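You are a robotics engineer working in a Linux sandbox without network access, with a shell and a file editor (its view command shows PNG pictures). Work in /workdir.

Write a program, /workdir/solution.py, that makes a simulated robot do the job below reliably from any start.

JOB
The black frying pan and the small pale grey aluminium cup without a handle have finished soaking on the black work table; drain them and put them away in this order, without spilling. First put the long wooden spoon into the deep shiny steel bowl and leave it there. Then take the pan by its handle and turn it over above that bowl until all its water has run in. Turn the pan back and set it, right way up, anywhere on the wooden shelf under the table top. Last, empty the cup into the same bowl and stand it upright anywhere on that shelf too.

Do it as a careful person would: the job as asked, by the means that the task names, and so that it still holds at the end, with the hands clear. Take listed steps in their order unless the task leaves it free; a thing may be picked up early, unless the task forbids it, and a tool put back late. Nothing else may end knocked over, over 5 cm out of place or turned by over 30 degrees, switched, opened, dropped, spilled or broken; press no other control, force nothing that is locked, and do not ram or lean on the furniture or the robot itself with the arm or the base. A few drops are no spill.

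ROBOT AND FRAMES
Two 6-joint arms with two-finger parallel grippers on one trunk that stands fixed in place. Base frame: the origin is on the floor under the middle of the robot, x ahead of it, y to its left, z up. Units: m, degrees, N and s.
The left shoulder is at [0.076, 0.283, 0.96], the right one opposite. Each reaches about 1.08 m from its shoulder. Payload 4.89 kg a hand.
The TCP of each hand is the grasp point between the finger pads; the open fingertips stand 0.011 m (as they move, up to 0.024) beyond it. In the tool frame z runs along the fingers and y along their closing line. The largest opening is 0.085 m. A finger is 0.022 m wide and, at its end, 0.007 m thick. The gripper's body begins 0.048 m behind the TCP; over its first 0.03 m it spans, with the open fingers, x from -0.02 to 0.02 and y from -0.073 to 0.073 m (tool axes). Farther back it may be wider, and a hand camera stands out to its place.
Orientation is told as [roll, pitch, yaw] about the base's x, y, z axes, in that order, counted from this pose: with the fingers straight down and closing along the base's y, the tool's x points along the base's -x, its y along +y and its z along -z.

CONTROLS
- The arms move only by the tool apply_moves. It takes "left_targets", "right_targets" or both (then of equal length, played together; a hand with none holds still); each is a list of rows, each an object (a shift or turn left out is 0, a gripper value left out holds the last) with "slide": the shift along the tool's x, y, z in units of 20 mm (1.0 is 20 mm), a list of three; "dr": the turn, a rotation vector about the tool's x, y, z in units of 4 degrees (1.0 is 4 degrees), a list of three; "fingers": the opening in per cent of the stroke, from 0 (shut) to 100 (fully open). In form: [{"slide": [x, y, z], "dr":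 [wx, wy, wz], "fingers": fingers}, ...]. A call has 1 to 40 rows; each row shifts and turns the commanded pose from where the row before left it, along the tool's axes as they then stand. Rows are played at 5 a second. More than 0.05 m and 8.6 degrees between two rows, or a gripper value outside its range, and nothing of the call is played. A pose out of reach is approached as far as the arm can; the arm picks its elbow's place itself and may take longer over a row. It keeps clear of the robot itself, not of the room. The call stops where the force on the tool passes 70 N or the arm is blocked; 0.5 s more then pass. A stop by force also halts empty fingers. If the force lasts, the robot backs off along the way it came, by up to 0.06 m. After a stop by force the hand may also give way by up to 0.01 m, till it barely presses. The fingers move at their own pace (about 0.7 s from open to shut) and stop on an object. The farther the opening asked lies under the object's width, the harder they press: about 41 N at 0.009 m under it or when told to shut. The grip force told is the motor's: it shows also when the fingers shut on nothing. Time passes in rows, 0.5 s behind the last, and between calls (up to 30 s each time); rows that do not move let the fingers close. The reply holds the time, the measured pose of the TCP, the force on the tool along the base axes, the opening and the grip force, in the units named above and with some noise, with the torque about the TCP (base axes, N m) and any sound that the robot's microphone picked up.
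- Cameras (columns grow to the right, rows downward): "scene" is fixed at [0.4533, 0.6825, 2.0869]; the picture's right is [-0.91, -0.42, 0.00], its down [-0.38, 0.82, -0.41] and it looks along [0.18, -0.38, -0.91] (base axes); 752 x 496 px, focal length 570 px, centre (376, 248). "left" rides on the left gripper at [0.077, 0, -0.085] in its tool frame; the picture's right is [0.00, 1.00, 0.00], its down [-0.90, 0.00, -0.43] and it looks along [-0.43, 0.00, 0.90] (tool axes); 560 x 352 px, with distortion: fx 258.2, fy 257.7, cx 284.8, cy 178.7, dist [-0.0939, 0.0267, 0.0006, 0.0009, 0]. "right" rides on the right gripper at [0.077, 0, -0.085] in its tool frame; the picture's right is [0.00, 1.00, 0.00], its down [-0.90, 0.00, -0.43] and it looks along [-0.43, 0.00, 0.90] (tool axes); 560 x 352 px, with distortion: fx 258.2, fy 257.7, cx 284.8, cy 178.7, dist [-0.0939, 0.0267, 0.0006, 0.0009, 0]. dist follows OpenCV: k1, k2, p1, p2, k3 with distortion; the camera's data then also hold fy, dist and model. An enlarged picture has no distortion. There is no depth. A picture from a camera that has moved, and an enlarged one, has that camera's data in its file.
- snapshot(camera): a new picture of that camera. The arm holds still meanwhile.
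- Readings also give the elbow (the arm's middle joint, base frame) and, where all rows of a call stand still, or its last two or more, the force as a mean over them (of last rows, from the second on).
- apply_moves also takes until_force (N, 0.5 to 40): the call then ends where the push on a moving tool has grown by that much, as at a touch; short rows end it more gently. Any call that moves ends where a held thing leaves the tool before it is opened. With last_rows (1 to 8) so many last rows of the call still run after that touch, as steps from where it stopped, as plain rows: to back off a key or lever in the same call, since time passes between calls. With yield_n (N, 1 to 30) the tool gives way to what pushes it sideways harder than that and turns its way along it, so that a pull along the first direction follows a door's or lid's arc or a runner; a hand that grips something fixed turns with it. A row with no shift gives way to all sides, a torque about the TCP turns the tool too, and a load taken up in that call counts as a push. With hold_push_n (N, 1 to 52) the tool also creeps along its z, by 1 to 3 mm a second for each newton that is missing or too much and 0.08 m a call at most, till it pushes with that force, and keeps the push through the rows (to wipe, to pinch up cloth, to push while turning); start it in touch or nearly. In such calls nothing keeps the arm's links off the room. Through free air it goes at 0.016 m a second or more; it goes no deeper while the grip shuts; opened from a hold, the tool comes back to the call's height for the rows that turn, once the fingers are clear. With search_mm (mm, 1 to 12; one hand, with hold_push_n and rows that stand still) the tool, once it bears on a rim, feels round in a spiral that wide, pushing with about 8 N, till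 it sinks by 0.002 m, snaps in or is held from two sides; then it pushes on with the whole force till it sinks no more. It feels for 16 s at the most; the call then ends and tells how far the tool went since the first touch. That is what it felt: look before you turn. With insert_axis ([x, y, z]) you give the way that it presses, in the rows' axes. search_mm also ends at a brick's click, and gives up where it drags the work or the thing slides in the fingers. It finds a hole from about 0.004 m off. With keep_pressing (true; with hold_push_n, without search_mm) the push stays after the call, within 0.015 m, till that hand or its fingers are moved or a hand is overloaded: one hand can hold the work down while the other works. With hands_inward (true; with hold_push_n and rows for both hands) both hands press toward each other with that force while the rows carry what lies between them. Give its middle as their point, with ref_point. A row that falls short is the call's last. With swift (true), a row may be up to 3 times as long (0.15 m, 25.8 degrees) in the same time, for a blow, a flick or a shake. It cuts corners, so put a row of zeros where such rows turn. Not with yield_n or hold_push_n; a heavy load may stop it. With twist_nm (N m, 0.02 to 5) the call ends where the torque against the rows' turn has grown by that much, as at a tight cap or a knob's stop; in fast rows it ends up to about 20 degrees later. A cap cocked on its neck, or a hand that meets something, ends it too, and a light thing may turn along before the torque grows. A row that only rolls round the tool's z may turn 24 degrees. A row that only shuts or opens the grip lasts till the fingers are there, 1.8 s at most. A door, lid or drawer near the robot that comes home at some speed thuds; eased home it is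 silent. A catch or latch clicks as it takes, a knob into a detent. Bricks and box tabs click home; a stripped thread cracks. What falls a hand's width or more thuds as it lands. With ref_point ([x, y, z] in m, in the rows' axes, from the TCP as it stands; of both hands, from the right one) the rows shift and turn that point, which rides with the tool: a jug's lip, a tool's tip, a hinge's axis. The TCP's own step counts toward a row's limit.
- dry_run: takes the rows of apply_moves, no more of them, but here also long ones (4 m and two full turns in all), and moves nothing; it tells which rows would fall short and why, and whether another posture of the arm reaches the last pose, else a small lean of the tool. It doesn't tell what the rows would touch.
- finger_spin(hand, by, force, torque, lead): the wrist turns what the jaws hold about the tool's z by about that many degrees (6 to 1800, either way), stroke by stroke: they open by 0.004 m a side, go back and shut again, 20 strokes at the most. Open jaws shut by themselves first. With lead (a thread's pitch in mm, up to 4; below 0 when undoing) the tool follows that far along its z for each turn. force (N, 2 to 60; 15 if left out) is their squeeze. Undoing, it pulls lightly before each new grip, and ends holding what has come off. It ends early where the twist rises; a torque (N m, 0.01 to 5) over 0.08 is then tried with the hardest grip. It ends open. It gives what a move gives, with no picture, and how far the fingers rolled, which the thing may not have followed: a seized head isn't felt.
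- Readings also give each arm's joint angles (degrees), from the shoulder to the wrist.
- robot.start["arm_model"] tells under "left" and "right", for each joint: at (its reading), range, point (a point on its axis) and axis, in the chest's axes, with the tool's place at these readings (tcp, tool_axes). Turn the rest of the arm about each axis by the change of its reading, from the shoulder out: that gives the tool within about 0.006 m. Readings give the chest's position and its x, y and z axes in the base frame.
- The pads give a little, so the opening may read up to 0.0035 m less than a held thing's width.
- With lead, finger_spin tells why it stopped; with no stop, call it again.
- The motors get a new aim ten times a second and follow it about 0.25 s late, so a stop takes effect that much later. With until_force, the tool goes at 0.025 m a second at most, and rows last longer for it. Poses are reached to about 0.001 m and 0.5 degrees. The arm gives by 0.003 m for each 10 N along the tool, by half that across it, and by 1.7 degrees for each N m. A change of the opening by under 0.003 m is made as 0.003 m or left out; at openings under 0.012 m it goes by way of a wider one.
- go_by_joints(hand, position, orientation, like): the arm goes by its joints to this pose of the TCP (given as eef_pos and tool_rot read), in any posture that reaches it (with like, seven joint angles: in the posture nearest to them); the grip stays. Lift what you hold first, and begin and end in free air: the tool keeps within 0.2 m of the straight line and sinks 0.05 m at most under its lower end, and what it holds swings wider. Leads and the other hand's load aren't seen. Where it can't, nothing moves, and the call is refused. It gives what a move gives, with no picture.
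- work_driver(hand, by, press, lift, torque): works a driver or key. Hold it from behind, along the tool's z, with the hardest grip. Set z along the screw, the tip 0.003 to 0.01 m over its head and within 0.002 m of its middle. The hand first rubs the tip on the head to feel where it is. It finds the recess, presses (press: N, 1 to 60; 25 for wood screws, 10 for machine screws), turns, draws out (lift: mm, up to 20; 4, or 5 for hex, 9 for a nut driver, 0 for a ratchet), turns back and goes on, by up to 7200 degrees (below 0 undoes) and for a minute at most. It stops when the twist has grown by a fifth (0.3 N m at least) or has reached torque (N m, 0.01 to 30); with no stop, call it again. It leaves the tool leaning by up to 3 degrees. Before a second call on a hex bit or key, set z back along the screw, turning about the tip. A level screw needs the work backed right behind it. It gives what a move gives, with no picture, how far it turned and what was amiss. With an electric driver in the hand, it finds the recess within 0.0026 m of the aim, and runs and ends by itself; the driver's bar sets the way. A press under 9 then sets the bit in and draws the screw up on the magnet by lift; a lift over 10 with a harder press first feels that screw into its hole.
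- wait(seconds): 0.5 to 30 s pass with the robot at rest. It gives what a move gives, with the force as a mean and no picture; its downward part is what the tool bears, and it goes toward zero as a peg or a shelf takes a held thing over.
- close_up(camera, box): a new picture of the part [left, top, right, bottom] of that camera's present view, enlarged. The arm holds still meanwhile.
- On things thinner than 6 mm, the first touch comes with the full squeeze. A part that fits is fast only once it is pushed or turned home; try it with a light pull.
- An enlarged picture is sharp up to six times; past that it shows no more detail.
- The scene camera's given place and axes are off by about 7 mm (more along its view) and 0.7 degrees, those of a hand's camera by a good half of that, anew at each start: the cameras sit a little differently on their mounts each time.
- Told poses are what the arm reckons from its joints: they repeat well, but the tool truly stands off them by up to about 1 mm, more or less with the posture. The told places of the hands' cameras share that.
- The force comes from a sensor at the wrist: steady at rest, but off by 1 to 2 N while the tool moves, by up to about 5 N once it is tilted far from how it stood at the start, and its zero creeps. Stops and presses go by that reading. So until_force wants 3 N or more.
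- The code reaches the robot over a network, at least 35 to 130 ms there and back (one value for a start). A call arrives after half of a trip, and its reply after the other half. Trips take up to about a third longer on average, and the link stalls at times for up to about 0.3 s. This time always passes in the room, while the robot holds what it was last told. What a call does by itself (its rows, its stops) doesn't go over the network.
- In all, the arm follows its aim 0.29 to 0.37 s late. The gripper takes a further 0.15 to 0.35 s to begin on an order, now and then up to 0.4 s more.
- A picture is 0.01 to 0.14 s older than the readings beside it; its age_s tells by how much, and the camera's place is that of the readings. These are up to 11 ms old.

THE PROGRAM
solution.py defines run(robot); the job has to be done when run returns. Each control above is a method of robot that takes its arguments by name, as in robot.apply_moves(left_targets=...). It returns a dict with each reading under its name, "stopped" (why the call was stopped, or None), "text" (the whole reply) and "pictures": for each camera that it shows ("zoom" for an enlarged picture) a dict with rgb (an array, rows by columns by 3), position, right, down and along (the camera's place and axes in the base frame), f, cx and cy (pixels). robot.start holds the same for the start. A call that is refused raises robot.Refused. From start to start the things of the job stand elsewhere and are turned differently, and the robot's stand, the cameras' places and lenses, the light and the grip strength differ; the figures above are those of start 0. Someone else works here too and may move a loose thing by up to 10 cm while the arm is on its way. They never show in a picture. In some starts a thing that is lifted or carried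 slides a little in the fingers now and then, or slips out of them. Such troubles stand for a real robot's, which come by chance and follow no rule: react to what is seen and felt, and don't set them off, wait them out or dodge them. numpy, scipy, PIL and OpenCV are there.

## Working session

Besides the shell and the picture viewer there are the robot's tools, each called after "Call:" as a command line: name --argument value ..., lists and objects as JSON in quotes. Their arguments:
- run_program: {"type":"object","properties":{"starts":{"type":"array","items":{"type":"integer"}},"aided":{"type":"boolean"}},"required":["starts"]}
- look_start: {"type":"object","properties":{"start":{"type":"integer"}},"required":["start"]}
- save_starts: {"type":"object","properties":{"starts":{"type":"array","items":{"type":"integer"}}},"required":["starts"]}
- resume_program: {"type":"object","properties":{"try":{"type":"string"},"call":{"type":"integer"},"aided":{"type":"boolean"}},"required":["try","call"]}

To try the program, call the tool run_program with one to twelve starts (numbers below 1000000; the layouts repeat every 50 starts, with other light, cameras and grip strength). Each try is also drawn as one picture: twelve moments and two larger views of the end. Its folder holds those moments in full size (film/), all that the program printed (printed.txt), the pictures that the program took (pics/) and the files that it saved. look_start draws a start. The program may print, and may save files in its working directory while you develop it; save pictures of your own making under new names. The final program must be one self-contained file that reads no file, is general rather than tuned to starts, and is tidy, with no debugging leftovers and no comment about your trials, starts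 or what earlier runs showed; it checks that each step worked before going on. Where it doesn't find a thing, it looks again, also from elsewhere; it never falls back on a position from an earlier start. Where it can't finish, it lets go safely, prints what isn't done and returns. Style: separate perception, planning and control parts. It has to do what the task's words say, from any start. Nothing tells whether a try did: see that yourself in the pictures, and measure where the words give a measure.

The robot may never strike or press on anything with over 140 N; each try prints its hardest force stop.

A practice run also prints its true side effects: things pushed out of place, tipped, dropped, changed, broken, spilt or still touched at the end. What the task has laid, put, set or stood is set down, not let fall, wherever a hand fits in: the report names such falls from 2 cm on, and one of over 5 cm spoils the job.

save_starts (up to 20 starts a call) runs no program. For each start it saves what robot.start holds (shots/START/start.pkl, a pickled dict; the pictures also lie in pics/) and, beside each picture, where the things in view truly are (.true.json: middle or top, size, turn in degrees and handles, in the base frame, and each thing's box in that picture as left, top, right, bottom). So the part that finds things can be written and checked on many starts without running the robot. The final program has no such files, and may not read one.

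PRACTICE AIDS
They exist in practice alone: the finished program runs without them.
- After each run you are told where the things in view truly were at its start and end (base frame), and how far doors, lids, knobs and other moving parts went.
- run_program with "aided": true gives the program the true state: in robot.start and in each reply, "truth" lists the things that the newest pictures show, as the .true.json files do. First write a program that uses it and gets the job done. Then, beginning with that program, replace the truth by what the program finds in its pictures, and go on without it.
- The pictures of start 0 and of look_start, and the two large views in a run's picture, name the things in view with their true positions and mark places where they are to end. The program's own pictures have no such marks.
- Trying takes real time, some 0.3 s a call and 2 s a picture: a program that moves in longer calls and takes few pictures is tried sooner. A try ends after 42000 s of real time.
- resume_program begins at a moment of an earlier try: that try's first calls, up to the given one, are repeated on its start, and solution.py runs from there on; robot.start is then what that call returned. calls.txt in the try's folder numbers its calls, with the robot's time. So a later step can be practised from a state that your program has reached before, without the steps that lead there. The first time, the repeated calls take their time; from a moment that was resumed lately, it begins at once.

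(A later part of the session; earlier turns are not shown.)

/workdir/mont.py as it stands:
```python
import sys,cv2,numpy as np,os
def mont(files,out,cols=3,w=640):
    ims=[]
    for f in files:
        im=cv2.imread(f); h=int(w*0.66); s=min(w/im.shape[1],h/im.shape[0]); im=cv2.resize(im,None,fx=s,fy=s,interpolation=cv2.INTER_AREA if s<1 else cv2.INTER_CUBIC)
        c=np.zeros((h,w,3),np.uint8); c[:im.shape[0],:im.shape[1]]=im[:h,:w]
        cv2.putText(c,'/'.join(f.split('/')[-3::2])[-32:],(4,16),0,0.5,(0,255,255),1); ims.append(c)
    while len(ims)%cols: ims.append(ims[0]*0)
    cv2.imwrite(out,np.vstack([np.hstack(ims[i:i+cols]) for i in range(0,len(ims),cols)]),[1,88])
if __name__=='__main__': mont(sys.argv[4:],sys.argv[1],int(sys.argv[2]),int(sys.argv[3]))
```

```bash
cd /workdir; cat dev/mock.py dev/trace.py dev/base.py build.sh; grep -v "^[0-9]* ok" /tmp/m1.txt | cut -c1-420; grep "load/\|left/\|right/" /tmp/m1.txt | grep " ok" | cut -c1-200
```

```text
"""Kinematic stand-in for the robot: tests planning and recovery logic offline. usage: mock.py mode k..."""
import pickle,time,json,glob,sys,io,contextlib,traceback
for f in ('a_head','b_perception','c_model','d_plan','e_control','f_job'): exec(compile(open(f'/workdir/src/{f}.py').read(),f,'exec'))
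np.set_printoptions(suppress=True,precision=3,linewidth=220)
def layout(k):
    T={}
    for f in glob.glob(f'/workdir/shots/{k}/pics/*.true.json'):
        for t in json.load(open(f))['things']: T[t['name'].split()[-1]]=t
    return T
class Refused(Exception): pass
class Mock:
    Refused=Refused
    def __init__(s,seed,mode):
        s.rng=rng=np.random.default_rng(seed); k=seed%40; s.mode=mode
        s.start=pickle.load(open(f'/workdir/shots/{k}/start.pkl','rb')); T=layout(k)
        s.off=off=round((T.get('pan') or T['spoon'])['centre'][1]-0.5,1)
        b,c=np.array(T['bowl']['centre'][:2]),np.array(T['cup']['centre'][:2])
        if 'r' in mode:
            while 1:
                b=np.array([rng.uniform(0.64,0.82),off+rng.uniform(0.11,0.25)]); c=np.array([rng.uniform(0.61,0.81),off+rng.uniform(-0.19,0.24)])
                if np.linalg.norm(b-c)>0.145 and np.linalg.norm(b-(0.73,0.5+off))>0.25: break
        s.P={PAN:shift(0.73,0.5+off,0.976),BOWL:shift(*b,1.029),CUP:shift(*c,1.008),SPOON:shift(0.731,0.35+off,0.985)@turn(Z,90)}
        s.desc=f'off{off} b{b-(0,off)} c{c-(0,off)}'
        s.reading=s.start; s.H={d:Control.pose(s,d) for d in BOTH}; s.arms={d:ArmModel(s.start,d) for d in BOTH}
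        s.o={d:STROKE for d in BOTH}; s.grip={}; s.t=0; s.n=0; s.log=[]; s.worst={}; s.poured=[]; s.inbowl=False; s.cpu=time.process_time()
        s.move=s.slip=None
        if 'm' in mode: s.move=[[BOWL,BOWL,CUP,PAN,SPOON][rng.integers(5)],rng.uniform(0.15,0.35),rng.integers(3),False]
        if 's' in mode: s.slip=([SPOON,CUP,PAN][rng.integers(3)],rng.uniform(0.01,0.05))
        if s.slip and s.slip[0] is SPOON: s.slip=(SPOON,rng.uniform(0.01,0.25))
    def read(s,d,name): return np.array(s.reading[f'{d}_{name}'])
    def say(s,*a): s.log.append(f'#{s.n} '+' '.join(map(str,a)))
    def reply(s,stopped=None):
        s.n+=1; r={'stopped':stopped,'t':s.t}; th=s.thing()
        for d in BOTH:
            up=th is PAN and place(s.P[PAN])[2]>0.98
            r.update({f'{d}_eef_pos':place(s.H[d]).copy(),f'{d}_tool_rot':Rotation.from_matrix((s.H[d]@FINGERS_DOWN)[:3,:3]).as_euler('xyz',degrees=True),
              f'{d}_opening':s.o[d],f'{d}_grasp_force':40 if d in s.grip or s.o[d]==0 else 0,f'{d}_wrist_force':[0,0,-5*up],f'{d}_joint angles':np.insert(s.arms[d].joints(s.H[d][None])[0],2,0)})
        return r
    def thing(s): return next((g[0] for g in s.grip.values()),None)
    def room(s):
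        R=Room(s.arms,s.H); R.obstacles['table']=box([0.57,-2,0.888],[2,2,0.928]); R.add_shelf(s.shelf())
        R.obstacles['glass']=drum(np.array([0.88,0.06+s.off,1.01]),0.03)
        for v in (PAN,BOWL,CUP): R.add_vessel(v,s.P[v])
        R.add_spoon(s.P[SPOON]); return R
    def shelf(s): return Shelf(0.72,0.11+s.off,1.08+s.off,[((0.84,0.65+s.off),(2,1.06+s.off))])
    def centre(s,th): return place(s.P[th]@shift(0.15 if th is SPOON else 0))
    def disturb(s):
        if not s.move: return
        th,dist,count,near=s.move
        pts=[place(h) for h in s.H.values()]+([s.centre(s.thing())] if s.thing() not in(None,th) else [])
        now=min(np.linalg.norm(p-s.centre(th)) for p in pts)<dist+(0.1 if th is PAN else 0)
        s.move[3]=now
        if not now or near or s.thing() is th or s.centre(th)[2]<0.9 or (th is SPOON and s.inbowl): return
        s.move[2]-=1
        if count>(2 if th is BOWL else 1 if th is PAN else 0)*0 and th in(BOWL,PAN): return
        for _ in range(200):
            a=s.rng.uniform(0,6.28); d=s.rng.uniform(0.04,0.1)*np.array([np.cos(a),np.sin(a),0]); c=s.centre(th)+d
            if th is SPOON:
                if np.linalg.norm(d)>0.06: continue
            elif not(0.57+th.foot_radius+0.01<c[0]<0.89-th.radius*0.8) or any(np.linalg.norm((c-s.centre(v))[:2])<v.radius+th.radius+0.01 for v in(PAN,BOWL,CUP) if v is not th and s.centre(v)[2]>0.9): continue
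            s.P[th]=moved(s.P[th],d)
            if (th is BOWL and s.inbowl) or (th is PAN and not s.inbowl and s.thing() is None): s.P[SPOON]=moved(s.P[SPOON],d)
            s.say('MOVED',getattr(th,'name','spoon'),d,'dist',round(dist,2)); break
        s.move=None
    def drop(s,th):
        p=s.P[th]
        if th is SPOON:
            tip=place(p)-place(s.P[BOWL]); s.inbowl=np.hypot(*tip[:2])<0.06 and tip[2]<-0.05
            if s.inbowl: s.P[th]=spoon_in_bowl(s.P[BOWL],heading(p),44)
            else:
                c=s.centre(th); s.P[th]=shift(*c[:2],0.985 if np.linalg.norm((c-s.centre(PAN))[:2])<0.1 else 0.936)@turn(Z,heading(p))@shift(-0.15)
        else:
            q=standing(th,p); s.P[th]=q
            if abs(place(p)[2]-place(q)[2])>0.01: s.say('fell',th.name,round(place(p)[2]-place(q)[2],3))
    def fingers(s,d,o):
        if o>0:
            th=s.grip.pop(d,(None,))[0]; s.o[d]=o
            if th is not None and not s.grip: s.drop(th)
            return
        s.o[d]=0.0
        for th in (SPOON,PAN,CUP):
            q=inverse(s.P[th])@s.H[d]; x,y,z=place(q); w=None
            if th is SPOON and 0.09<x<0.29 and np.hypot(y,z)<0.016: w=0.011
            if th is PAN and 0.16<x<0.32 and np.linalg.norm(place(q)-handle_point(x))<0.016: w=0.03 if x>0.25 else 0.024 if q[2,2]<-0.7 else 0.0195
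            if th is CUP and -0.06<z<0: w=0.076 if np.hypot(x,y)<0.015 else 0.002 if abs(np.hypot(x,y)-0.04)<0.012 else None
            if w: s.o[d]=w; s.grip[d]=(th,q)
    def apply_moves(s,until_force=None,**kw):
        rows={k.split('_')[0]:v for k,v in kw.items()}; n=len(next(iter(rows.values()))); assert 0<n<=40 and all(len(r)==n for r in rows.values())
        s.t+=0.5
        for r in sum(rows.values(),[]):
            if np.linalg.norm(r.get('slide',0))*0.02>0.05 or np.linalg.norm(r.get('dr',0))*4>8.6: s.say('REFUSED'); raise Refused('row too long')
        for i in range(n):
            s.t+=0.2
            for d in rows:
                r=rows[d][i]
                if 'fingers' in r: s.fingers(d,r['fingers']/100*STROKE)
                new=s.H[d]@shift(*np.array(r.get('slide',[0,0,0]))*0.02)@spin(np.radians(np.array(r.get('dr',[0,0,0]))*4))
                J=s.arms[d].joints(np.array([s.H[d],new])); L=s.arms[d].limits
                if difference(s.arms[d].tool_poses(J)[1],new)[0]>0.003 or np.any(J[1]<L[:,0]) or np.any(J[1]>L[:,1]) or np.abs(J[1]-J[0]).max()>35:
                    s.say('UNREACHABLE',d,place(new),J.round(0).tolist()); return s.reply()
                s.H[d]=new
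            th=s.thing(); load=None; name=getattr(th,'name','spoon')
            if th is not None:
                d=next(iter(s.grip)); s.P[th]=s.H[d]@inverse(s.grip[d][1]); p=s.P[th]
                load=carry_points(p[None],np.outer(np.linspace(0,0.3,8),X) if th is SPOON else outline(th))
                if th is not SPOON and p[2,2]<np.cos(np.radians(25)) and th not in s.poured:
                    rim=carry_points(p,ring(th.radius,0,180)); miss=np.linalg.norm((rim[rim[:,2].argmin()]-place(s.P[BOWL]))[:2]); s.poured.append(th)
                    if miss>0.035: s.say('SPILT',name,round(miss,3))
                if s.slip and th is s.slip[0] and s.centre(th)[2]-(0.985 if th is SPOON else 0.928+th.height)>s.slip[1]:
                    s.say('SLIP',name); s.slip=None
                    for d in s.grip: s.o[d]=0.0
                    s.grip={}; s.drop(th); return s.reply('the held thing left the tool')
                floor=0.936 if th is SPOON else 0.928 if place(p)[2]>0.9 else 0.425
                if th is SPOON and not np.linalg.norm((place(p)-place(s.P[BOWL]))[:2])<0.07 and abs(p[2,0])<0.2: floor=0.985
                if until_force and load[0,:,2].min()<floor+0.001: return s.reply('force')
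            if 'slide' in next(iter(rows.values()))[i]:
                M=s.room().margins({d:s.H[d][None] for d in rows},load,(name,) if th else (),('table','shelf')+(('bowl',) if th is not PAN or s.P[PAN][2,2]<0.99 else ())+(('pan',) if th is SPOON else ()))
                for key,v in M.items():
                    if key[1] in('joints',): continue
                    near={'pan':PAN,'cup':CUP,'spoon':SPOON}.get(key[1])
                    if key[0]!='load' and near and abs(s.o[key[0]])>0.02 and min(np.linalg.norm(place(s.H[key[0]])-q) for q in carry_points(s.P[near],np.array([[0.18,0,0],[0.3,0,0.03]] if near is PAN else [[0.135,0,0]] if near is SPOON else [[0,0,-0.02]])))<(0.085 if near is CUP else 0.05): continue
                    if key==(LEFT,'pan') and (th is SPOON or not s.inbowl) or key==(LEFT,'bowl') and (th is SPOON or s.inbowl and np.linalg.norm(place(s.H[LEFT])-s.centre(SPOON))<0.08): continue
                    if v[0]<s.worst.get(key,(0.004,))[0]: s.worst[key]=(round(float(v[0]),3),s.n)
            s.disturb()
        return s.reply()
    def go_by_joints(s,hand,position,orientation,like):
        p=shift(*position); p[:3,:3]=Rotation.from_euler('xyz',orientation,degrees=True).as_matrix(); s.H[hand]=p@FINGERS_DOWN; s.arms[hand].flipped=like[5]<0; s.t+=12; return s.reply()
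    def wait(s,seconds): s.t+=seconds; return s.reply()
    def snapshot(s,camera):
        c=s.H[camera]@CAMERA; s.n+=1; return {'pictures':{camera:{**s.start['pictures'][camera],'position':place(c),'right':c[:3,0],'down':c[:3,1],'along':c[:3,2]}}}
    def close_up(s,camera,box): s.n+=1; return {'pictures':{'zoom':s.start['pictures'][SCENE]}}
def visible(views,pts,need=0.25): return max(look_up(v.free,v.pixels(pts[None])).mean() for v in views)>need
def noise(k): return shift(*M.rng.normal(0,k,2),0)
def find_vessel(views,v,guess,reach=0.13):
    p=M.P[v]
    if np.all(np.abs(place(p)-place(guess))<np.r_[np.ones(2)*reach+0.01,0.012]) and visible(views,carry_points(p,ring(v.radius))): return noise(0.001)@(p if v is PAN else shift(*place(p)))
def spoon_seen(views): return visible(views,carry_points(M.P[SPOON],np.outer(np.linspace(0,0.3,20),X)))
def find_lying_spoon(views,middle,reach): return M.P[SPOON] if not M.inbowl and spoon_seen(views) and np.all(np.abs(M.centre(SPOON)[:2]-middle[:2])<reach) else None
def fit_spoon(views,g): return M.P[SPOON] if spoon_seen(views) and difference(g[0],M.P[SPOON])[0]<0.025 else None
def find_spoon_in_bowl(views,bowl): return M.P[SPOON] if M.inbowl and spoon_seen(views) and difference(bowl,M.P[BOWL])[0]<0.02 else None
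def grip_now(views,shape,tool,grip): return M.grip[LEFT][1]@shift() if shape is SPOON and LEFT in M.grip else grip
mount_error=lambda v:np.full(3,1e-6); find_table_edge=lambda v:0.57+M.rng.uniform(-0.002,0.008); find_shelf=lambda v:M.shelf()
_best=best
def best(what,options,margin,*a,**k):
    options=list(options)
    try: return _best(what,options,margin,*a,**k)
    except Trouble:
        o=max(options,key=margin); seen=[]; orig=Room.margins
        def m(s,*a,**k): r=orig(s,*a,**k); seen.append(r); return r
        Room.margins=m; v=margin(o); Room.margins=orig
        w=min(seen,key=least); key=min(w,key=lambda q:w[q].min()); M.say(f'noroom {what} {v:.3f}','/'.join(key),f'{w[key].min():.3f}@{w[key].argmin()}/{len(w[key])}'); raise
def go(arg):
    global M
    M=Mock(*arg); out=io.StringIO(); t=time.process_time()
    class O:
        def write(s,x):
            if x.strip() and not x.startswith('Done'): M.say(x.strip()[:70])
    try:
        with contextlib.redirect_stdout(O()): run(M)
    except Exception: M.say(traceback.format_exc()[-900:])
    ok=M.inbowl and M.poured==[PAN,CUP] and all(place(M.P[v])[2]<0.6 for v in(PAN,CUP)) and not any('SPILT' in l or 'Not done' in l for l in M.log)
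    log=[l for i,l in enumerate(M.log) if l.split(' ',1)[1] not in [x.split(' ',1)[1] for x in M.log[:i]]]
    return ok,bool(log or M.worst),f"{arg[0]} {'ok' if ok else 'FAIL'} {M.desc} t{M.t:.0f} cpu{time.process_time()-t:.0f} {' '.join('/'.join(k)+str(v) for k,v in M.worst.items())} "+' | '.join(log[:9])
if __name__=='__main__':
    from multiprocessing import Pool
    mode=sys.argv[1]; ks=sum([list(range(*map(int,a.split('-')))) if '-' in a else [int(a)] for a in sys.argv[2:]],[]); good=0
    with Pool(2) as p:
        for ok,note,text in p.imap(go,[(k,mode) for k in ks]):
            good+=ok
            if not ok or 'v' in mode or (note and 'q' not in mode): print(text,flush=True)
    print(good,'of',len(ks))

# ---- dev: trace of the job against the truth (appended only in development builds)
STOP_AT=None; GUARD=False
_run=run; W=None
def dcorner(p,true):
    c=corner(p,heading(true))-corner(true,heading(true)); return f'{(c[:3]*1000).round(0).astype(int).tolist()} h{c[3]:.1f} p{c[4]:.1f} r{c[5]:.1f}'
def _wrap(name,show):
    f=globals()[name]
    def g(*a,**k):
        t=time.process_time(); r=f(*a,**k); print(f'   t={W.t:.0f} #{W.n}',name,show(r,*a),f'cpu{time.process_time()-t:.1f}',flush=True); return r
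    globals()[name]=g
def _cam(v): return 'scene' if not isinstance(v,HandView) else 'hand'
def _tv(r,views,V,guess,*a):
    t=W.truth.get(V.name); e=''
    if r is not None and t: e=dcorner(r,true_pose(t))
    return f"{V.name} {[_cam(v) for v in views]} d{np.linalg.norm(views[0].eye-place(guess)):.2f} fit{find_vessel.fit:.2f} {'NONE' if r is None else place(r)} {e}"
_wrap('find_vessel',_tv)
_wrap('fit_spoon',lambda r,*a:f"fit{getattr(fit_spoon,'fit',0):.2f} "+('NONE' if r is None else dcorner(r,true_pose(W.truth['spoon'])) if 'spoon' in W.truth else str(corner(r))))
_wrap('grip_now',lambda r,*a:f'{grip_now.fit[0]:.2f} {(grip_now.fit[1]*[1000,1000,1]).round(0)}')
_wrap('find_shelf',lambda r,*a:r and f'{r.front:.3f} {r.right:.3f} {r.left:.3f} {np.round(r.taken,2).tolist()}')
def _method(cls,name,show=None):
    f=getattr(cls,name)
    def g(s,*a,**k):
        if name==STOP_AT: print('STOP at',name,W.n,'real',round(time.time()-W.t0)); raise Woke()
        t=time.process_time(); r=f(s,*a,**k)
        if show: print(f'   t={W.t:.0f} #{W.n}',name,show(s,r,*a),flush=True)
        elif time.process_time()-t>2: print('   cpu',name,round(time.process_time()-t,1))
        return r
    setattr(cls,name,g)
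def _state(s,r,*a):
    C=s.control; out=[f"{d[0]} F{r1(C.read(d,'wrist_force'))} o{C.read(d,'opening')*1000:.1f} g{C.read(d,'grasp_force'):.0f}" for d in C.loaded]
    n=getattr(s.load,'name','spoon')
    if 'truth' in W.start and C.loaded and LOOK:
        W.truth.pop(n,None); W.snapshot(camera=C.loaded[0]); t=W.truth.get(n)
        if t and n!='spoon':
            ref=np.array([[0.088,0,-0.005],[0.247,0,0.016]]) if n=='pan' else np.array([[0,0,-0.04]])
            out.append(f"in hand {((carry_points(inverse(s.held()),np.array([t['centre'],*t.get('handles',[])]))-ref)*1000).round(0).astype(int).tolist()} tilt{t['tilt']} foot{t['foot_top_z'][0]}")
    return ' | '.join(out)
LOOK=True
JOB=None
_init=Job.__init__
def _ji(s,robot):
    global JOB; _init(s,robot); JOB=s
Job.__init__=_ji
_play=Control.play
def _pl(s,moves,*a,**k):
    r=_play(s,moves,*a,**k)
    for d in moves:
        e=difference(s.aims[d],s.pose(d))
        if e[0]>0.015 or e[1]>5:
            print('SHORT',d,np.round(e,3),[l for l in s.reading['text'].split('\n') if not l.startswith(('left_','right_','chest','t:'))]); P=JOB.planner
            i=np.argmin(np.abs(moves[d]-s.pose(d)).sum((1,2))); M=P.room.margins({d:moves[d]})
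            print('  row',i,len(moves[d]),[s.read(x,'joint angles').tolist() for x in BOTH],P.arms[d].joints(moves[d])[i:i+3].round(0).tolist(),{k[1]:v[i:i+3].round(3).tolist() for k,v in M.items() if v[i:i+3].min()<0.1},flush=True)
    return r
Control.play=_pl
def run(robot):
    global W
    W=Watch(robot,GUARD)
    for n in ('take','carry','pour'): _method(Job,n,_state)
    for n in ('survey_shelf','put_spoon_into_bowl','turn_pan','lift_pan','drain_pan','drain_and_shelve_pan','fetch_cup','lift_cup','drain_cup','set_down'): _method(Job,n,lambda s,r,*a:'done')
    for n in ('pan_pour','cup_pour'): _method(Planner,n,lambda s,r,*a:f'{r.lip} {r.first} {r.last} {r.tilt}')
    for n in ('transit','route','spoon_place','pan_slide','shelf_spot'): _method(Planner,n)
    try: _run(W)
    except Woke: print('ENDED')
    print('real',round(time.time()-W.t0),'sim',round(W.t))

import os, time, pickle, sys, json
from types import SimpleNamespace as NS
np.set_printoptions(suppress=True, precision=3, linewidth=200)
class Woke(BaseException): pass
def r1(v): return np.round(v,1).tolist()
class Watch:
    """Dev wrapper: logs calls, keeps the truth of each picture, and can abort when the water wakes."""
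    def __init__(s, robot, guard=True):
        s.r=robot; s.start=dict(robot.start); s.Refused=robot.Refused; s.t=robot.start['t']; s.guard=guard; s.n=0; s.truth={}; s.verbose=False; s.awake=False; s.note(robot.start); s.t0=time.time()
        if 'arm_model' not in s.start: s.start['arm_model']=pickle.load(open('/workdir/shots/0/start.pkl','rb'))['arm_model']
    def note(s,rep):
        for t in rep.get('truth',[]): s.truth[t['name'].split()[-1]]=t
    def __getattr__(s,name):
        def call(**kw):
            t0=time.time(); rep=getattr(s.r,name)(**kw); real=time.time()-t0; s.n+=1; s.note(rep)
            if 'pictures' in rep and rep['pictures'] and 'truth' in rep:
                open('truth.jsonl','a').write(json.dumps({'n':s.n,'cam':list(rep['pictures']),'truth':rep['truth']})+'\n')
            if 't' in rep and name not in('snapshot','close_up'):
                sim=rep['t']-s.t; s.t=rep['t']; s.last=rep
                slow=real>25+9*sim
                if s.verbose or rep.get('stopped') or (slow and not s.awake):
                    print(f'  #{s.n} {name[:5]} t={s.t:.1f} real={real:.0f}/{sim:.1f}',*[f"| {d[0]} F{r1(rep[d+'_wrist_force'])} T{np.round(rep[d+'_wrist_torque'],2).tolist()} o{rep[d+'_opening']*1000:.1f}" for d in (s.verbose or ('left',))],rep.get('stopped') or '',flush=True)
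                s.awake=slow
                if slow and s.guard: raise Woke()
            return rep
        return call
def start_number(): return int(os.getcwd().split('start')[-1].split('_')[0])
def true_pose(t):
    n=t['name'].split()[-1]; c=np.array(t['centre'])
    if n=='pan':
        h=np.array(t['handles'][0]); a=np.degrees(np.arctan2(h[1]-c[1],h[0]-c[0])); return shift(c[0],c[1],t['foot_top_z'][0]+0.048)@turn(Z,a)@shift(-0.088)
    if n=='spoon':
        h=np.array(t['handles'][0]); a=np.degrees(np.arctan2(h[1]-c[1],h[0]-c[0])); d=h-c
        return shift(*c)@turn(Z,a)@turn(Y,-np.degrees(np.arctan2(d[2]+0.001,np.hypot(*d[:2]))))@shift(-0.1495,0,0.001)
    return shift(c[0],c[1],t['foot_top_z'][1])
def brief(t): return f"{t['name'].split()[-1]} c{t['centre']} yaw{t['yaw']} tilt{t['tilt']} z{t['foot_top_z']} h{t.get('handles')}"
#!/bin/bash
# build.sh final | build.sh dev 'extra python'
cd /workdir; S="src/a_head.py src/b_perception.py src/c_model.py src/d_plan.py src/e_control.py src/f_job.py"
if [ "$1" = final ]; then cat $S | grep -v '\.fit = ' > solution.py; else cat $S dev/base.py <(echo) dev/trace.py <(echo "$2") > solution.py; fi
python3 -m py_compile solution.py
201 FAIL off0.0 b[0.708 0.163] c[ 0.748 -0.147] t324 cpu10  #53 MOVED bowl [0.02 0.07 0.  ] dist 0.26 | #62 noroom turn the pan over 0.001 load/spoon 0.001@3/13 | #62 Trouble: there is no room to turn the pan over | #145 Not done: drain the pan and set it on the shelf; empty the cup and sta
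223 FAIL off0.0 b[0.664 0.209] c[ 0.734 -0.171] t323 cpu9  #55 MOVED bowl [-0.     0.045  0.   ] dist 0.23 | #64 noroom turn the pan over 0.004 load/spoon 0.004@9/13 | #64 Trouble: there is no room to turn the pan over | #147 Not done: drain the pan and set it on the shelf; empty the cup and sta
255 FAIL off0.0 b[0.684 0.196] c[ 0.634 -0.183] t324 cpu10  #55 MOVED bowl [0.03  0.043 0.   ] dist 0.25 | #64 noroom turn the pan over 0.000 load/spoon 0.000@7/13 | #64 Trouble: there is no room to turn the pan over | #147 Not done: drain the pan and set it on the shelf; empty the cup and sta
264 FAIL off0.0 b[0.689 0.201] c[ 0.751 -0.034] t324 cpu10  #43 MOVED bowl [0.026 0.092 0.   ] dist 0.25 | #62 noroom turn the pan over 0.001 load/spoon 0.001@1/13 | #62 Trouble: there is no room to turn the pan over | #142 Not done: drain the pan and set it on the shelf; empty the cup and sta
277 FAIL off0.0 b[0.808 0.212] c[0.632 0.033] t181 cpu5 load/bowl(-0.025, 71) #65 MOVED bowl [-0.034  0.087  0.   ] dist 0.2 | #67 noroom turn the pan over -0.000 load/spoon -0.000@6/13 | #67 Trouble: there is no room to turn the pan over | #83 noroom slide the pan -0.023 load/bowl -0.023@0/20 | #83 Trouble: there is no room to slide the pan | #91 Not done: drain the pan and set it on the shelf; empty the cup and sta
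280 FAIL off0.0 b[0.679 0.142] c[ 0.671 -0.114] t328 cpu9  #52 MOVED bowl [0.044 0.008 0.   ] dist 0.3 | #62 noroom turn the pan over 0.004 load/spoon 0.004@9/13 | #62 Trouble: there is no room to turn the pan over | #142 Not done: drain the pan and set it on the shelf; empty the cup and sta
290 FAIL off0.0 b[0.723 0.116] c[ 0.685 -0.183] t356 cpu12  #64 MOVED bowl [-0.001  0.098  0.   ] dist 0.19 | #66 noroom turn the pan over 0.002 load/spoon 0.002@3/13 | #66 Trouble: there is no room to turn the pan over | #152 Not done: drain the pan and set it on the shelf; empty the cup and sta
293 FAIL off0.0 b[0.749 0.221] c[0.761 0.004] t328 cpu9  #39 MOVED bowl [0.001 0.042 0.   ] dist 0.32 | #63 noroom turn the pan over 0.002 load/spoon 0.002@8/13 | #63 Trouble: there is no room to turn the pan over | #143 Not done: drain the pan and set it on the shelf; empty the cup and sta
318 FAIL off0.0 b[0.708 0.215] c[ 0.645 -0.067] t323 cpu8  #41 MOVED bowl [0.053 0.042 0.   ] dist 0.3 | #62 noroom turn the pan over 0.002 load/spoon 0.002@12/13 | #62 Trouble: there is no room to turn the pan over | #142 Not done: drain the pan and set it on the shelf; empty the cup and sta
320 FAIL off0.0 b[0.679 0.142] c[ 0.671 -0.114] t330 cpu8  #52 MOVED bowl [0.04  0.019 0.   ] dist 0.29 | #62 noroom turn the pan over 0.000 load/spoon 0.000@8/13 | #62 Trouble: there is no room to turn the pan over | #142 Not done: drain the pan and set it on the shelf; empty the cup and sta
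327 FAIL off0.0 b[0.724 0.194] c[ 0.639 -0.057] t183 cpu5 load/spoon(-0.005, 70) load/bowl(-0.05, 72) #66 MOVED bowl [-0.031  0.086  0.   ] dist 0.19 | #68 noroom turn the pan over 0.007 load/spoon 0.007@5/13 | #68 Trouble: there is no room to turn the pan over | #84 noroom slide the pan -0.047 load/bowl -0.047@1/20 | #84 Trouble: there is no room to slide the pan | #92 Not done: drain the pan and set it on the shelf
336 FAIL off0.0 b[0.805 0.246] c[0.671 0.026] t180 cpu4 load/bowl(-0.0, 71) #65 MOVED bowl [-0.042  0.089  0.   ] dist 0.22 | #67 noroom turn the pan over 0.003 load/spoon 0.003@6/13 | #67 Trouble: there is no room to turn the pan over | #83 noroom slide the pan 0.000 load/bowl 0.000@0/20 | #83 Trouble: there is no room to slide the pan | #87 noroom slide the pan 0.001 load/bowl 0.001@0/20 | #91 Not done: drain the p
340 FAIL off0.0 b[0.712 0.115] c[ 0.725 -0.119] t324 cpu9  #52 MOVED bowl [-0.002  0.08   0.   ] dist 0.26 | #61 noroom turn the pan over -0.000 load/spoon -0.000@5/13 | #61 Trouble: there is no room to turn the pan over | #141 Not done: drain the pan and set it on the shelf; empty the cup and sta
349 FAIL off0.0 b[0.656 0.235] c[0.742 0.073] t121 cpu4  #52 MOVED pan [ 0.083 -0.039  0.   ] dist 0.26 | #55 Trouble: the pan is not where it was | #63 noroom slide the pan -0.012 load/bowl -0.012@0/20 | #63 Trouble: there is no room to slide the pan | #67 noroom slide the pan -0.013 load/bowl -0.013@0/20 | #72 noroom slide the pan -0.011 load/bowl -0.011@0/20 | #72 Not done: drain the pan and set it on the shelf; e
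358 FAIL off0.0 b[0.708 0.215] c[ 0.645 -0.067] t123 cpu4  #53 MOVED pan [ 0.055 -0.046  0.   ] dist 0.26 | #56 Trouble: the pan is not where it was | #64 noroom slide the pan 0.008 left/bowl 0.008@0/20 | #64 Trouble: there is no room to slide the pan | #72 noroom slide the pan 0.007 left/bowl 0.007@0/20 | #72 Not done: drain the pan and set it on the shelf; empty the cup and sta
361 FAIL off0.0 b[0.708 0.163] c[ 0.748 -0.147] t39 cpu2  #25 MOVED pan [ 0.01  -0.093  0.   ] dist 0.25 | #36 noroom slide the pan 0.007 left/joints 0.007@0/20 | #36 Trouble: there is no room to slide the pan | #49 Not done: drain the pan and set it on the shelf; empty the cup and sta
370 FAIL off0.0 b[0.723 0.116] c[ 0.685 -0.183] t324 cpu9  #52 MOVED bowl [0.023 0.081 0.   ] dist 0.31 | #61 noroom turn the pan over 0.002 load/spoon 0.002@8/13 | #61 Trouble: there is no room to turn the pan over | #141 Not done: drain the pan and set it on the shelf; empty the cup and sta
392 FAIL off0.2 b[0.79  0.226] c[ 0.666 -0.018] t14 cpu6  #7 MOVED spoon [0.001 0.056 0.   ] dist 0.23 | #14 noroom move the left arm -0.020 left/joints -0.020@29/30 | #14 Trouble: there is no room to move the left arm | #21 Not done: put the spoon into the bowl; drain the pan and set it on the
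182 of 200
213 ok off0.0 b[0.749 0.221] c[0.761 0.004] t273 cpu8  #21 MOVED bowl [ 0.057 -0.032  0.   ] dist 0.29 | #25 noroom lean the spoon in the bowl -0.020 left/joints -0.020@1/4 | #25 Trouble: there is no 
233 ok off0.1 b[0.77 0.2 ] c[0.624 0.227] t265 cpu9  #21 MOVED bowl [ 0.046 -0.04   0.   ] dist 0.27 | #25 noroom lean the spoon in the bowl -0.011 left/joints -0.011@1/4 | #25 Trouble: there is no ro
250 ok off0.0 b[0.723 0.116] c[ 0.685 -0.183] t273 cpu9  #21 MOVED bowl [-0.083  0.012  0.   ] dist 0.28 | #25 noroom lean the spoon in the bowl -0.020 left/joints -0.020@1/4 | #25 Trouble: there is n
270 ok off0.0 b[0.719 0.218] c[ 0.63  -0.137] t241 cpu10 left/cup(0.0, 72) #66 MOVED cup [-0.02   0.038  0.   ] dist 0.32
273 ok off0.1 b[0.77 0.2 ] c[0.624 0.227] t264 cpu10  #16 MOVED bowl [ 0.05  -0.012  0.   ] dist 0.31 | #25 noroom lean the spoon in the bowl -0.007 left/joints -0.007@1/4 | #25 Trouble: there is no r
322 ok off0.0 b[0.788 0.199] c[ 0.727 -0.016] t270 cpu9  #21 MOVED bowl [-0.087  0.032  0.   ] dist 0.25 | #25 noroom lean the spoon in the bowl -0.020 left/joints -0.020@1/4 | #25 Trouble: there is n
337 ok off0.0 b[0.722 0.181] c[ 0.739 -0.163] t276 cpu8  #21 MOVED bowl [0.064 0.017 0.   ] dist 0.21 | #25 noroom lean the spoon in the bowl -0.006 left/joints -0.006@1/4 | #25 Trouble: there is no r
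348 ok off0.0 b[0.76  0.224] c[ 0.738 -0.162] t277 cpu9  #18 MOVED bowl [-0.031 -0.047  0.   ] dist 0.28 | #25 noroom lean the spoon in the bowl -0.020 left/joints -0.020@1/4 | #25 Trouble: there is n
352 ok off0.2 b[0.79  0.226] c[ 0.666 -0.018] t268 cpu10  #21 MOVED bowl [0.015 0.047 0.   ] dist 0.26 | #25 noroom lean the spoon in the bowl 0.007 left/joints 0.007@1/4 | #25 Trouble: there is no ro
375 ok off0.0 b[0.684 0.196] c[ 0.634 -0.183] t240 cpu9 load/bowl(-0.015, 44) #42 MOVED bowl [-0.041  0.049  0.   ] dist 0.33
```

```bash
cd /workdir; ls runs | tail -n 12; cut -c1-170 runs/026_start32/printed.txt | head -n 50; ls runs/026_start32/pics | grep -v json | tr '\n' ' '; cat dev/load.py; for r in runs/02[3-6]*; do echo $r; grep "'scene'" $r/printed.txt | cut -c1-140; done
```

```text
023_start0
023_start26
023_start32
023_start33
023_start5
024_start26
025_start26
026_start16
026_start26
026_start32
026_start36
026_start39
   t=3 #5 fit_spoon fit0.59 [26, 8, -39] h-1.6 p3.8 r-0.0 cpu0.7
   t=3 #5 find_vessel bowl ['hand', 'hand'] d0.50 fit0.36 [0.787 0.424 1.029] [-3, -2, 0] h0.0 p0.0 r0.0 cpu0.3
   t=3 #5 find_vessel pan ['hand', 'hand'] d0.53 fit0.27 [0.731 0.703 0.976] [1, 3, 0] h-0.0 p0.0 r0.0 cpu0.4
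   t=3 #5 find_vessel cup ['hand', 'hand'] d0.51 fit0.46 [0.666 0.181 1.008] [0, -1, 0] h0.0 p0.0 r0.0 cpu0.2
   t=9 #7 find_vessel bowl ['hand'] d0.62 fit0.42 [0.794 0.426 1.029] [4, 0, 0] h0.0 p0.0 r0.0 cpu0.1
   t=13 #9 find_shelf 0.716 0.316 1.281 [[[0.84, 0.81], [2.0, 1.27]]] cpu0.0
   t=13 #10 find_vessel bowl ['scene'] d1.31 fit0.34 [0.775 0.448 1.029] [-15, 22, 0] h0.0 p0.0 r0.0 cpu0.1
   t=13 #11 find_vessel bowl ['hand'] d0.62 fit0.41 [0.794 0.425 1.029] [4, -1, 0] h0.0 p0.0 r0.0 cpu0.1
   t=13 #11 survey_shelf done
   t=13 #12 find_vessel bowl ['hand'] d0.62 fit0.41 [0.794 0.426 1.029] [4, 0, 0] h0.0 p0.0 r0.0 cpu0.1
   t=17 #14 fit_spoon fit0.03 NONE cpu0.1
   t=17 #14 fit_spoon fit0.66 [3, 0, 0] h0.6 p-0.0 r0.0 cpu0.5
   t=17 #14 pan_pour 60 248 280 105
   t=22 #16 fit_spoon fit0.60 [4, 3, 2] h1.1 p0.7 r0.0 cpu0.0
   t=22 #16 fit_spoon fit0.72 [3, 1, 2] h0.8 p0.6 r-0.0 cpu0.0
   t=25 #18 fit_spoon fit0.51 [2, 4, 2] h0.9 p0.6 r-0.0 cpu0.0
   t=25 #18 fit_spoon fit0.71 [2, 1, 2] h0.7 p0.6 r0.0 cpu0.1
   t=30 #20 take l F[-0.7, -0.2, -1.0] o10.8 g40
   t=32 #22 carry l F[-1.0, -0.7, -2.4] o10.8 g40
   t=36 #26 grip_now 0.29 [ 3.  2. 12.] cpu0.1
   t=36 #27 find_vessel bowl ['hand'] d0.62 fit0.41 [0.794 0.425 1.029] [4, -1, 0] h0.0 p0.0 r0.0 cpu0.1
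   t=40 #28 carry l F[0.2, 1.0, 0.3] o10.8 g40
   t=42 #31 find_vessel bowl ['hand'] d0.62 fit0.41 [0.793 0.423 1.029] [5, 0, 0] h0.0 p0.0 r0.0 cpu0.1
   t=47 #34 fit_spoon fit0.51 [6, 7, 6] h1.4 p-7.6 r0.0 cpu0.1
   t=47 #34 put_spoon_into_bowl done
   t=47 #35 find_vessel bowl ['hand'] d0.62 fit0.35 [0.792 0.422 1.029] [4, -1, 0] h0.0 p0.0 r0.0 cpu0.1
   t=50 #37 find_vessel pan ['hand'] d0.34 fit0.44 [0.731 0.701 0.976] [1, 1, 0] h0.2 p0.0 r0.0 cpu0.1
   t=50 #38 find_vessel bowl ['hand'] d0.62 fit0.38 [0.792 0.422 1.029] [4, -1, 0] h0.0 p0.0 r0.0 cpu0.1
   t=50 #39 find_vessel cup ['hand'] d0.44 fit0.45 [0.67  0.182 1.008] [4, 0, 0] h0.0 p0.0 r0.0 cpu0.1
   t=59 #41 find_vessel pan ['hand'] d0.29 fit0.35 [0.728 0.7   0.976] [-2, 0, 0] h0.2 p0.0 r0.0 cpu0.1
   t=67 #44 take l F[-1.3, 0.9, 0.2] o23.9 g40 | in hand [[2, 0, 0], [3, -1, 0]] tilt0 foot0.928
   t=85 #47 carry l F[-2.1, -0.5, -0.8] o23.9 g40 | in hand [[3, -3, 0], [4, 2, 1]] tilt0 foot0.928
   t=93 #52 find_vessel pan ['hand'] d0.37 fit0.40 [0.654 0.72  0.976] [0, 1, 0] h-0.6 p0.0 r0.0 cpu0.1
   t=93 #53 find_vessel bowl ['hand'] d0.62 fit0.41 [0.793 0.422 1.029] [5, -1, 0] h0.0 p0.0 r0.0 cpu0.1
   t=93 #54 find_vessel cup ['hand'] d0.44 fit0.39 [0.67  0.18  1.008] [4, -2, 0] h0.0 p0.0 r0.0 cpu0.1
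   t=93 #54 turn_pan done
   t=110 #59 find_vessel pan ['scene'] d1.09 fit0.25 [0.667 0.708 0.976] [13, -11, 0] h-3.1 p0.0 r0.0 cpu0.1
Trouble: the pan is not where it was
   t=123 #63 find_vessel bowl ['hand'] d0.62 fit0.41 [0.792 0.423 1.029] [4, 0, 0] h0.0 p0.0 r0.0 cpu0.1
   t=126 #65 find_vessel pan ['hand'] d0.37 fit0.37 [0.656 0.721 0.976] [1, 2, 0] h-0.3 p0.0 r0.0 cpu0.1
   t=126 #66 find_vessel bowl ['hand'] d0.62 fit0.40 [0.792 0.423 1.029] [4, 0, 0] h0.0 p0.0 r0.0 cpu0.1
   t=126 #67 find_vessel cup ['hand'] d0.44 fit0.37 [0.668 0.182 1.008] [2, 0, 0] h0.0 p0.0 r0.0 cpu0.1
   t=126 #67 turn_pan done
   t=142 #72 find_vessel pan ['scene'] d1.09 fit0.25 [0.667 0.708 0.976] [12, -11, 0] h-3.0 p0.0 r0.0 cpu0.1
Trouble: the pan is not where it was
   t=155 #76 find_vessel bowl ['hand'] d0.62 fit0.41 [0.792 0.422 1.029] [4, -1, 0] h0.0 p0.0 r0.0 cpu0.1
   t=158 #78 find_vessel pan ['hand'] d0.37 fit0.37 [0.655 0.722 0.976] [0, 3, 0] h-0.3 p0.0 r0.0 cpu0.1
   t=158 #79 find_vessel bowl ['hand'] d0.62 fit0.41 [0.792 0.422 1.029] [4, -1, 0] h0.0 p0.0 r0.0 cpu0.1
   t=158 #80 find_vessel cup ['hand'] d0.44 fit0.36 [0.668 0.182 1.008] [2, 0, 0] h0.0 p0.0 r0.0 cpu0.0
   t=158 #80 turn_pan done
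000_left.png 000_right.png 000_scene.png 002_left.png 003_right.png 004_left.png 005_right.png 008_right.png 010_left.png 011_zoom.png 012_right.png 013_right.png 016_left.png 018_left.png 021_left.png 024_left.png 027_left.png 030_left.png 031_right.png 032_right.png 034_left.png 037_right.png 040_left.png 041_right.png 044_left.png 045_right.png 046_right.png 049_left.png 054_left.png 059_left.png 064_left.png 065_right.png 066_right.png 073_zoom.png 079_right.png 081_left.png 082_right.png 083_right.png 090_zoom.png 095_right.png 097_left.png 098_right.png 099_right.png 106_zoom.png 111_right.png 114_left.png 115_right.png 116_right.png 122_zoom.png import json,glob,pickle,sys,os,time
for f in ('a_head','b_perception','c_model','d_plan'): exec(open(f'/workdir/src/{f}.py').read())
from PIL import Image
np.set_printoptions(suppress=True,precision=3,linewidth=220)
def pic(path):
    j=json.load(open(path[:-4]+'.json')); j={k:(np.array(v) if isinstance(v,list) else v) for k,v in j.items()}
    j['rgb']=np.array(Image.open(path).convert('RGB')); return j
runs/023_start0
   t=12 #10 find_vessel bowl ['scene'] d1.21 fit0.51 [0.664 0.148 1.029] [-15, 6, 0] h0.0 p0.0 r0.0 cpu0.1
   t=112 #56 find_vessel pan ['scene'] d1.15 fit0.45 [0.659 0.461 0.976] [3, 0, 0] h-0.8 p0.0 r0.0 cpu0.1
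   t=129 #66 find_vessel bowl ['scene'] d1.20 fit0.44 [0.678 0.144 1.029] [-1, 2, 0] h0.0 p0.0 r0.0 cpu0.1
   t=144 #70 find_vessel bowl ['scene'] d1.20 fit0.48 [0.678 0.144 1.029] [-1, 2, 0] h0.0 p0.0 r0.0 cpu0.1
   t=149 #73 find_vessel bowl ['scene'] d1.20 fit0.35 [0.678 0.144 1.029] [-1, 2, 0] h0.0 p0.0 r0.0 cpu0.1
   t=214 #96 find_vessel cup ['scene'] d1.35 fit0.49 [ 0.668 -0.112  1.008] [-3, 2, 0] h0.0 p0.0 r0.0 cpu0.1
   t=243 #110 find_vessel bowl ['scene'] d1.20 fit0.27 [0.678 0.144 1.029] [-1, 2, 0] h0.0 p0.0 r0.0 cpu0.2
runs/023_start26
   t=12 #10 find_vessel bowl ['scene'] d1.67 fit0.39 [0.738 0.216 1.029] [20, 0, 0] h0.0 p0.0 r0.0 cpu0.1
   t=105 #56 find_vessel pan ['scene'] d1.67 fit0.40 [0.654 0.53  0.976] [-3, -3, 0] h0.8 p0.0 r0.0 cpu0.1
   t=121 #66 find_vessel bowl ['scene'] d1.65 fit0.44 [0.717 0.216 1.029] [-1, 0, 0] h0.0 p0.0 r0.0 cpu0.1
   t=135 #70 find_vessel bowl ['scene'] d1.65 fit0.36 [0.718 0.218 1.029] [0, 2, 0] h0.0 p0.0 r0.0 cpu0.1
   t=140 #73 find_vessel bowl ['scene'] d1.65 fit0.23 NONE  cpu0.1
runs/023_start32
   t=13 #10 find_vessel bowl ['scene'] d1.31 fit0.34 [0.775 0.448 1.029] [-15, 22, 0] h0.0 p0.0 r0.0 cpu0.1
runs/023_start33
   t=13 #10 find_vessel bowl ['scene'] d1.09 fit0.53 [0.78  0.297 1.029] [10, -3, 0] h0.0 p0.0 r0.0 cpu0.1
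   t=106 #56 find_vessel pan ['scene'] d1.21 fit0.40 [0.654 0.74  0.976] [1, 2, 0] h0.1 p0.0 r0.0 cpu0.1
   t=122 #66 find_vessel bowl ['scene'] d1.09 fit0.46 [0.77  0.302 1.029] [1, 2, 0] h0.0 p0.0 r0.0 cpu0.2
   t=138 #70 find_vessel bowl ['scene'] d1.09 fit0.26 [0.77  0.302 1.029] [1, 2, 0] h0.0 p0.0 r0.0 cpu0.1
   t=142 #73 find_vessel bowl ['scene'] d1.09 fit0.21 NONE  cpu0.1
   t=204 #95 find_vessel cup ['scene'] d1.08 fit0.52 [0.625 0.33  1.008] [1, 3, 0] h0.0 p0.0 r0.0 cpu0.1
runs/023_start5
   t=12 #10 find_vessel bowl ['scene'] d1.29 fit0.43 [0.728 0.224 1.029] [10, 6, 0] h0.0 p0.0 r0.0 cpu0.1
   t=109 #56 find_vessel pan ['scene'] d1.10 fit0.41 [0.639 0.535 0.976] [1, -4, 0] h-0.6 p0.0 r0.0 cpu0.1
   t=126 #66 find_vessel bowl ['scene'] d1.29 fit0.42 [0.717 0.215 1.029] [0, -2, 0] h0.0 p0.0 r0.0 cpu0.2
   t=140 #70 find_vessel bowl ['scene'] d1.29 fit0.42 [0.716 0.215 1.029] [-1, -2, 0] h0.0 p0.0 r0.0 cpu0.1
   t=145 #73 find_vessel bowl ['scene'] d1.29 fit0.44 [0.716 0.216 1.029] [-1, -1, 0] h0.0 p0.0 r0.0 cpu0.1
   t=209 #96 find_vessel cup ['scene'] d1.36 fit0.50 [0.617 0.04  1.008] [2, -4, 0] h0.0 p0.0 r0.0 cpu0.1
   t=235 #110 find_vessel bowl ['scene'] d1.29 fit0.32 [0.717 0.216 1.029] [0, -1, 0] h0.0 p0.0 r0.0 cpu0.2
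runs/024_start26
   t=12 #10 find_vessel bowl ['scene'] d1.67 fit0.39 [0.738 0.216 1.029] [20, 0, 0] h0.0 p0.0 r0.0 cpu0.1
runs/025_start26
   t=11 #10 find_vessel bowl ['scene'] d1.67 fit0.39 [0.738 0.216 1.029] [20, 0, 0] h0.0 p0.0 r0.0 cpu0.1
runs/026_start16
   t=13 #10 find_vessel bowl ['scene'] d1.18 fit0.51 [0.813 0.249 1.029] [8, 3, 0] h0.0 p0.0 r0.0 cpu0.1
   t=115 #61 find_vessel pan ['scene'] d1.15 fit0.43 [0.662 0.54  0.976] [5, -3, 0] h0.4 p0.0 r0.0 cpu0.1
   t=131 #71 find_vessel bowl ['scene'] d1.18 fit0.49 [0.811 0.246 1.029] [6, 1, 0] h0.0 p0.0 r0.0 cpu0.1
   t=145 #75 find_vessel bowl ['scene'] d1.18 fit0.49 [0.811 0.245 1.029] [6, 0, 0] h0.0 p0.0 r0.0 cpu0.1
   t=150 #78 find_vessel bowl ['scene'] d1.18 fit0.44 [0.812 0.246 1.029] [7, 1, 0] h0.0 p0.0 r0.0 cpu0.1
   t=212 #100 find_vessel cup ['scene'] d1.26 fit0.55 [0.682 0.025 1.008] [11, -1, 0] h0.0 p0.0 r0.0 cpu0.1
   t=241 #115 find_vessel bowl ['scene'] d1.18 fit0.29 [0.811 0.246 1.029] [6, 1, 0] h0.0 p0.0 r0.0 cpu0.1
runs/026_start26
   t=12 #10 find_vessel bowl ['scene'] d1.67 fit0.39 [0.738 0.216 1.029] [20, 0, 0] h0.0 p0.0 r0.0 cpu0.1
   t=110 #60 find_vessel pan ['scene'] d1.68 fit0.39 [0.652 0.508 0.976] [-3, -3, 0] h0.8 p0.0 r0.0 cpu0.1
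   t=126 #70 find_vessel bowl ['scene'] d1.65 fit0.43 [0.717 0.216 1.029] [-1, 0, 0] h0.0 p0.0 r0.0 cpu0.1
   t=140 #74 find_vessel bowl ['scene'] d1.65 fit0.36 [0.718 0.217 1.029] [0, 1, 0] h0.0 p0.0 r0.0 cpu0.1
   t=145 #77 find_vessel bowl ['scene'] d1.65 fit0.32 [0.718 0.215 1.029] [0, -1, 0] h0.0 p0.0 r0.0 cpu0.1
   t=206 #99 find_vessel cup ['scene'] d1.73 fit0.42 [0.683 0.064 1.008] [-1, 0, 0] h0.0 p0.0 r0.0 cpu0.1
   t=231 #114 find_vessel bowl ['scene'] d1.65 fit0.34 [0.717 0.216 1.029] [-1, 0, 0] h0.0 p0.0 r0.0 cpu0.1
runs/026_start32
   t=13 #10 find_vessel bowl ['scene'] d1.31 fit0.34 [0.775 0.448 1.029] [-15, 22, 0] h0.0 p0.0 r0.0 cpu0.1
   t=110 #59 find_vessel pan ['scene'] d1.09 fit0.25 [0.667 0.708 0.976] [13, -11, 0] h-3.1 p0.0 r0.0 cpu0.1
   t=142 #72 find_vessel pan ['scene'] d1.09 fit0.25 [0.667 0.708 0.976] [12, -11, 0] h-3.0 p0.0 r0.0 cpu0.1
   t=174 #85 find_vessel pan ['scene'] d1.09 fit0.25 [0.667 0.708 0.976] [13, -11, 0] h-3.1 p0.0 r0.0 cpu0.1
   t=205 #98 find_vessel pan ['scene'] d1.09 fit0.25 [0.667 0.708 0.976] [12, -11, 0] h-3.1 p0.0 r0.0 cpu0.1
runs/026_start36
   t=12 #10 find_vessel bowl ['scene'] d1.56 fit0.46 [0.633 0.221 1.029] [-10, 6, 0] h0.0 p0.0 r0.0 cpu0.1
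   t=115 #61 find_vessel pan ['scene'] d1.64 fit0.44 [0.647 0.511 0.976] [-5, 0, 0] h0.5 p0.0 r0.0 cpu0.1
   t=131 #71 find_vessel bowl ['scene'] d1.57 fit0.44 [0.641 0.212 1.029] [-1, -2, 0] h0.0 p0.0 r0.0 cpu0.1
   t=145 #75 find_vessel bowl ['scene'] d1.57 fit0.37 [0.641 0.213 1.029] [-1, -1, 0] h0.0 p0.0 r0.0 cpu0.1
   t=150 #78 find_vessel bowl ['scene'] d1.57 fit0.38 [0.64  0.213 1.029] [-2, -1, 0] h0.0 p0.0 r0.0 cpu0.1
   t=210 #100 find_vessel cup ['scene'] d1.48 fit0.52 [0.807 0.156 1.008] [-2, -1, 0] h0.0 p0.0 r0.0 cpu0.1
   t=292 #136 find_vessel bowl ['scene'] d1.57 fit0.39 [0.641 0.213 1.029] [-1, -1, 0] h0.0 p0.0 r0.0 cpu0.1
runs/026_start39
   t=13 #10 find_vessel bowl ['scene'] d1.20 fit0.40 [0.789 0.206 1.029] [-23, -2, 0] h0.0 p0.0 r0.0 cpu0.1
   t=108 #60 find_vessel pan ['scene'] d1.17 fit0.40 [0.657 0.458 0.976] [0, -5, 0] h0.2 p0.0 r0.0 cpu0.1
   t=123 #70 find_vessel bowl ['scene'] d1.19 fit0.46 [0.811 0.205 1.029] [-1, -2, 0] h0.0 p0.0 r0.0 cpu0.1
   t=137 #74 find_vessel bowl ['scene'] d1.19 fit0.45 [0.811 0.205 1.029] [-1, -2, 0] h0.0 p0.0 r0.0 cpu0.1
   t=143 #77 find_vessel bowl ['scene'] d1.19 fit0.40 [0.811 0.205 1.029] [-1, -2, 0] h0.0 p0.0 r0.0 cpu0.1
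   t=208 #100 find_vessel cup ['scene'] d1.33 fit0.53 [ 0.688 -0.192  1.008] [1, -2, 0] h0.0 p0.0 r0.0 cpu0.1
   t=240 #116 find_vessel bowl ['scene'] d1.19 fit0.25 [0.81  0.205 1.029] [-2, -2, 0] h0.0 p0.0 r0.0 cpu0.1
```

```bash
cd /workdir; python3 mont.py v/a.jpg 2 752 runs/026_start32/pics/000_scene.png runs/026_start32/pics/011_zoom.png runs/026_start32/pics/073_zoom.png runs/026_start32/pics/064_left.png
```

```text
(no output)
```

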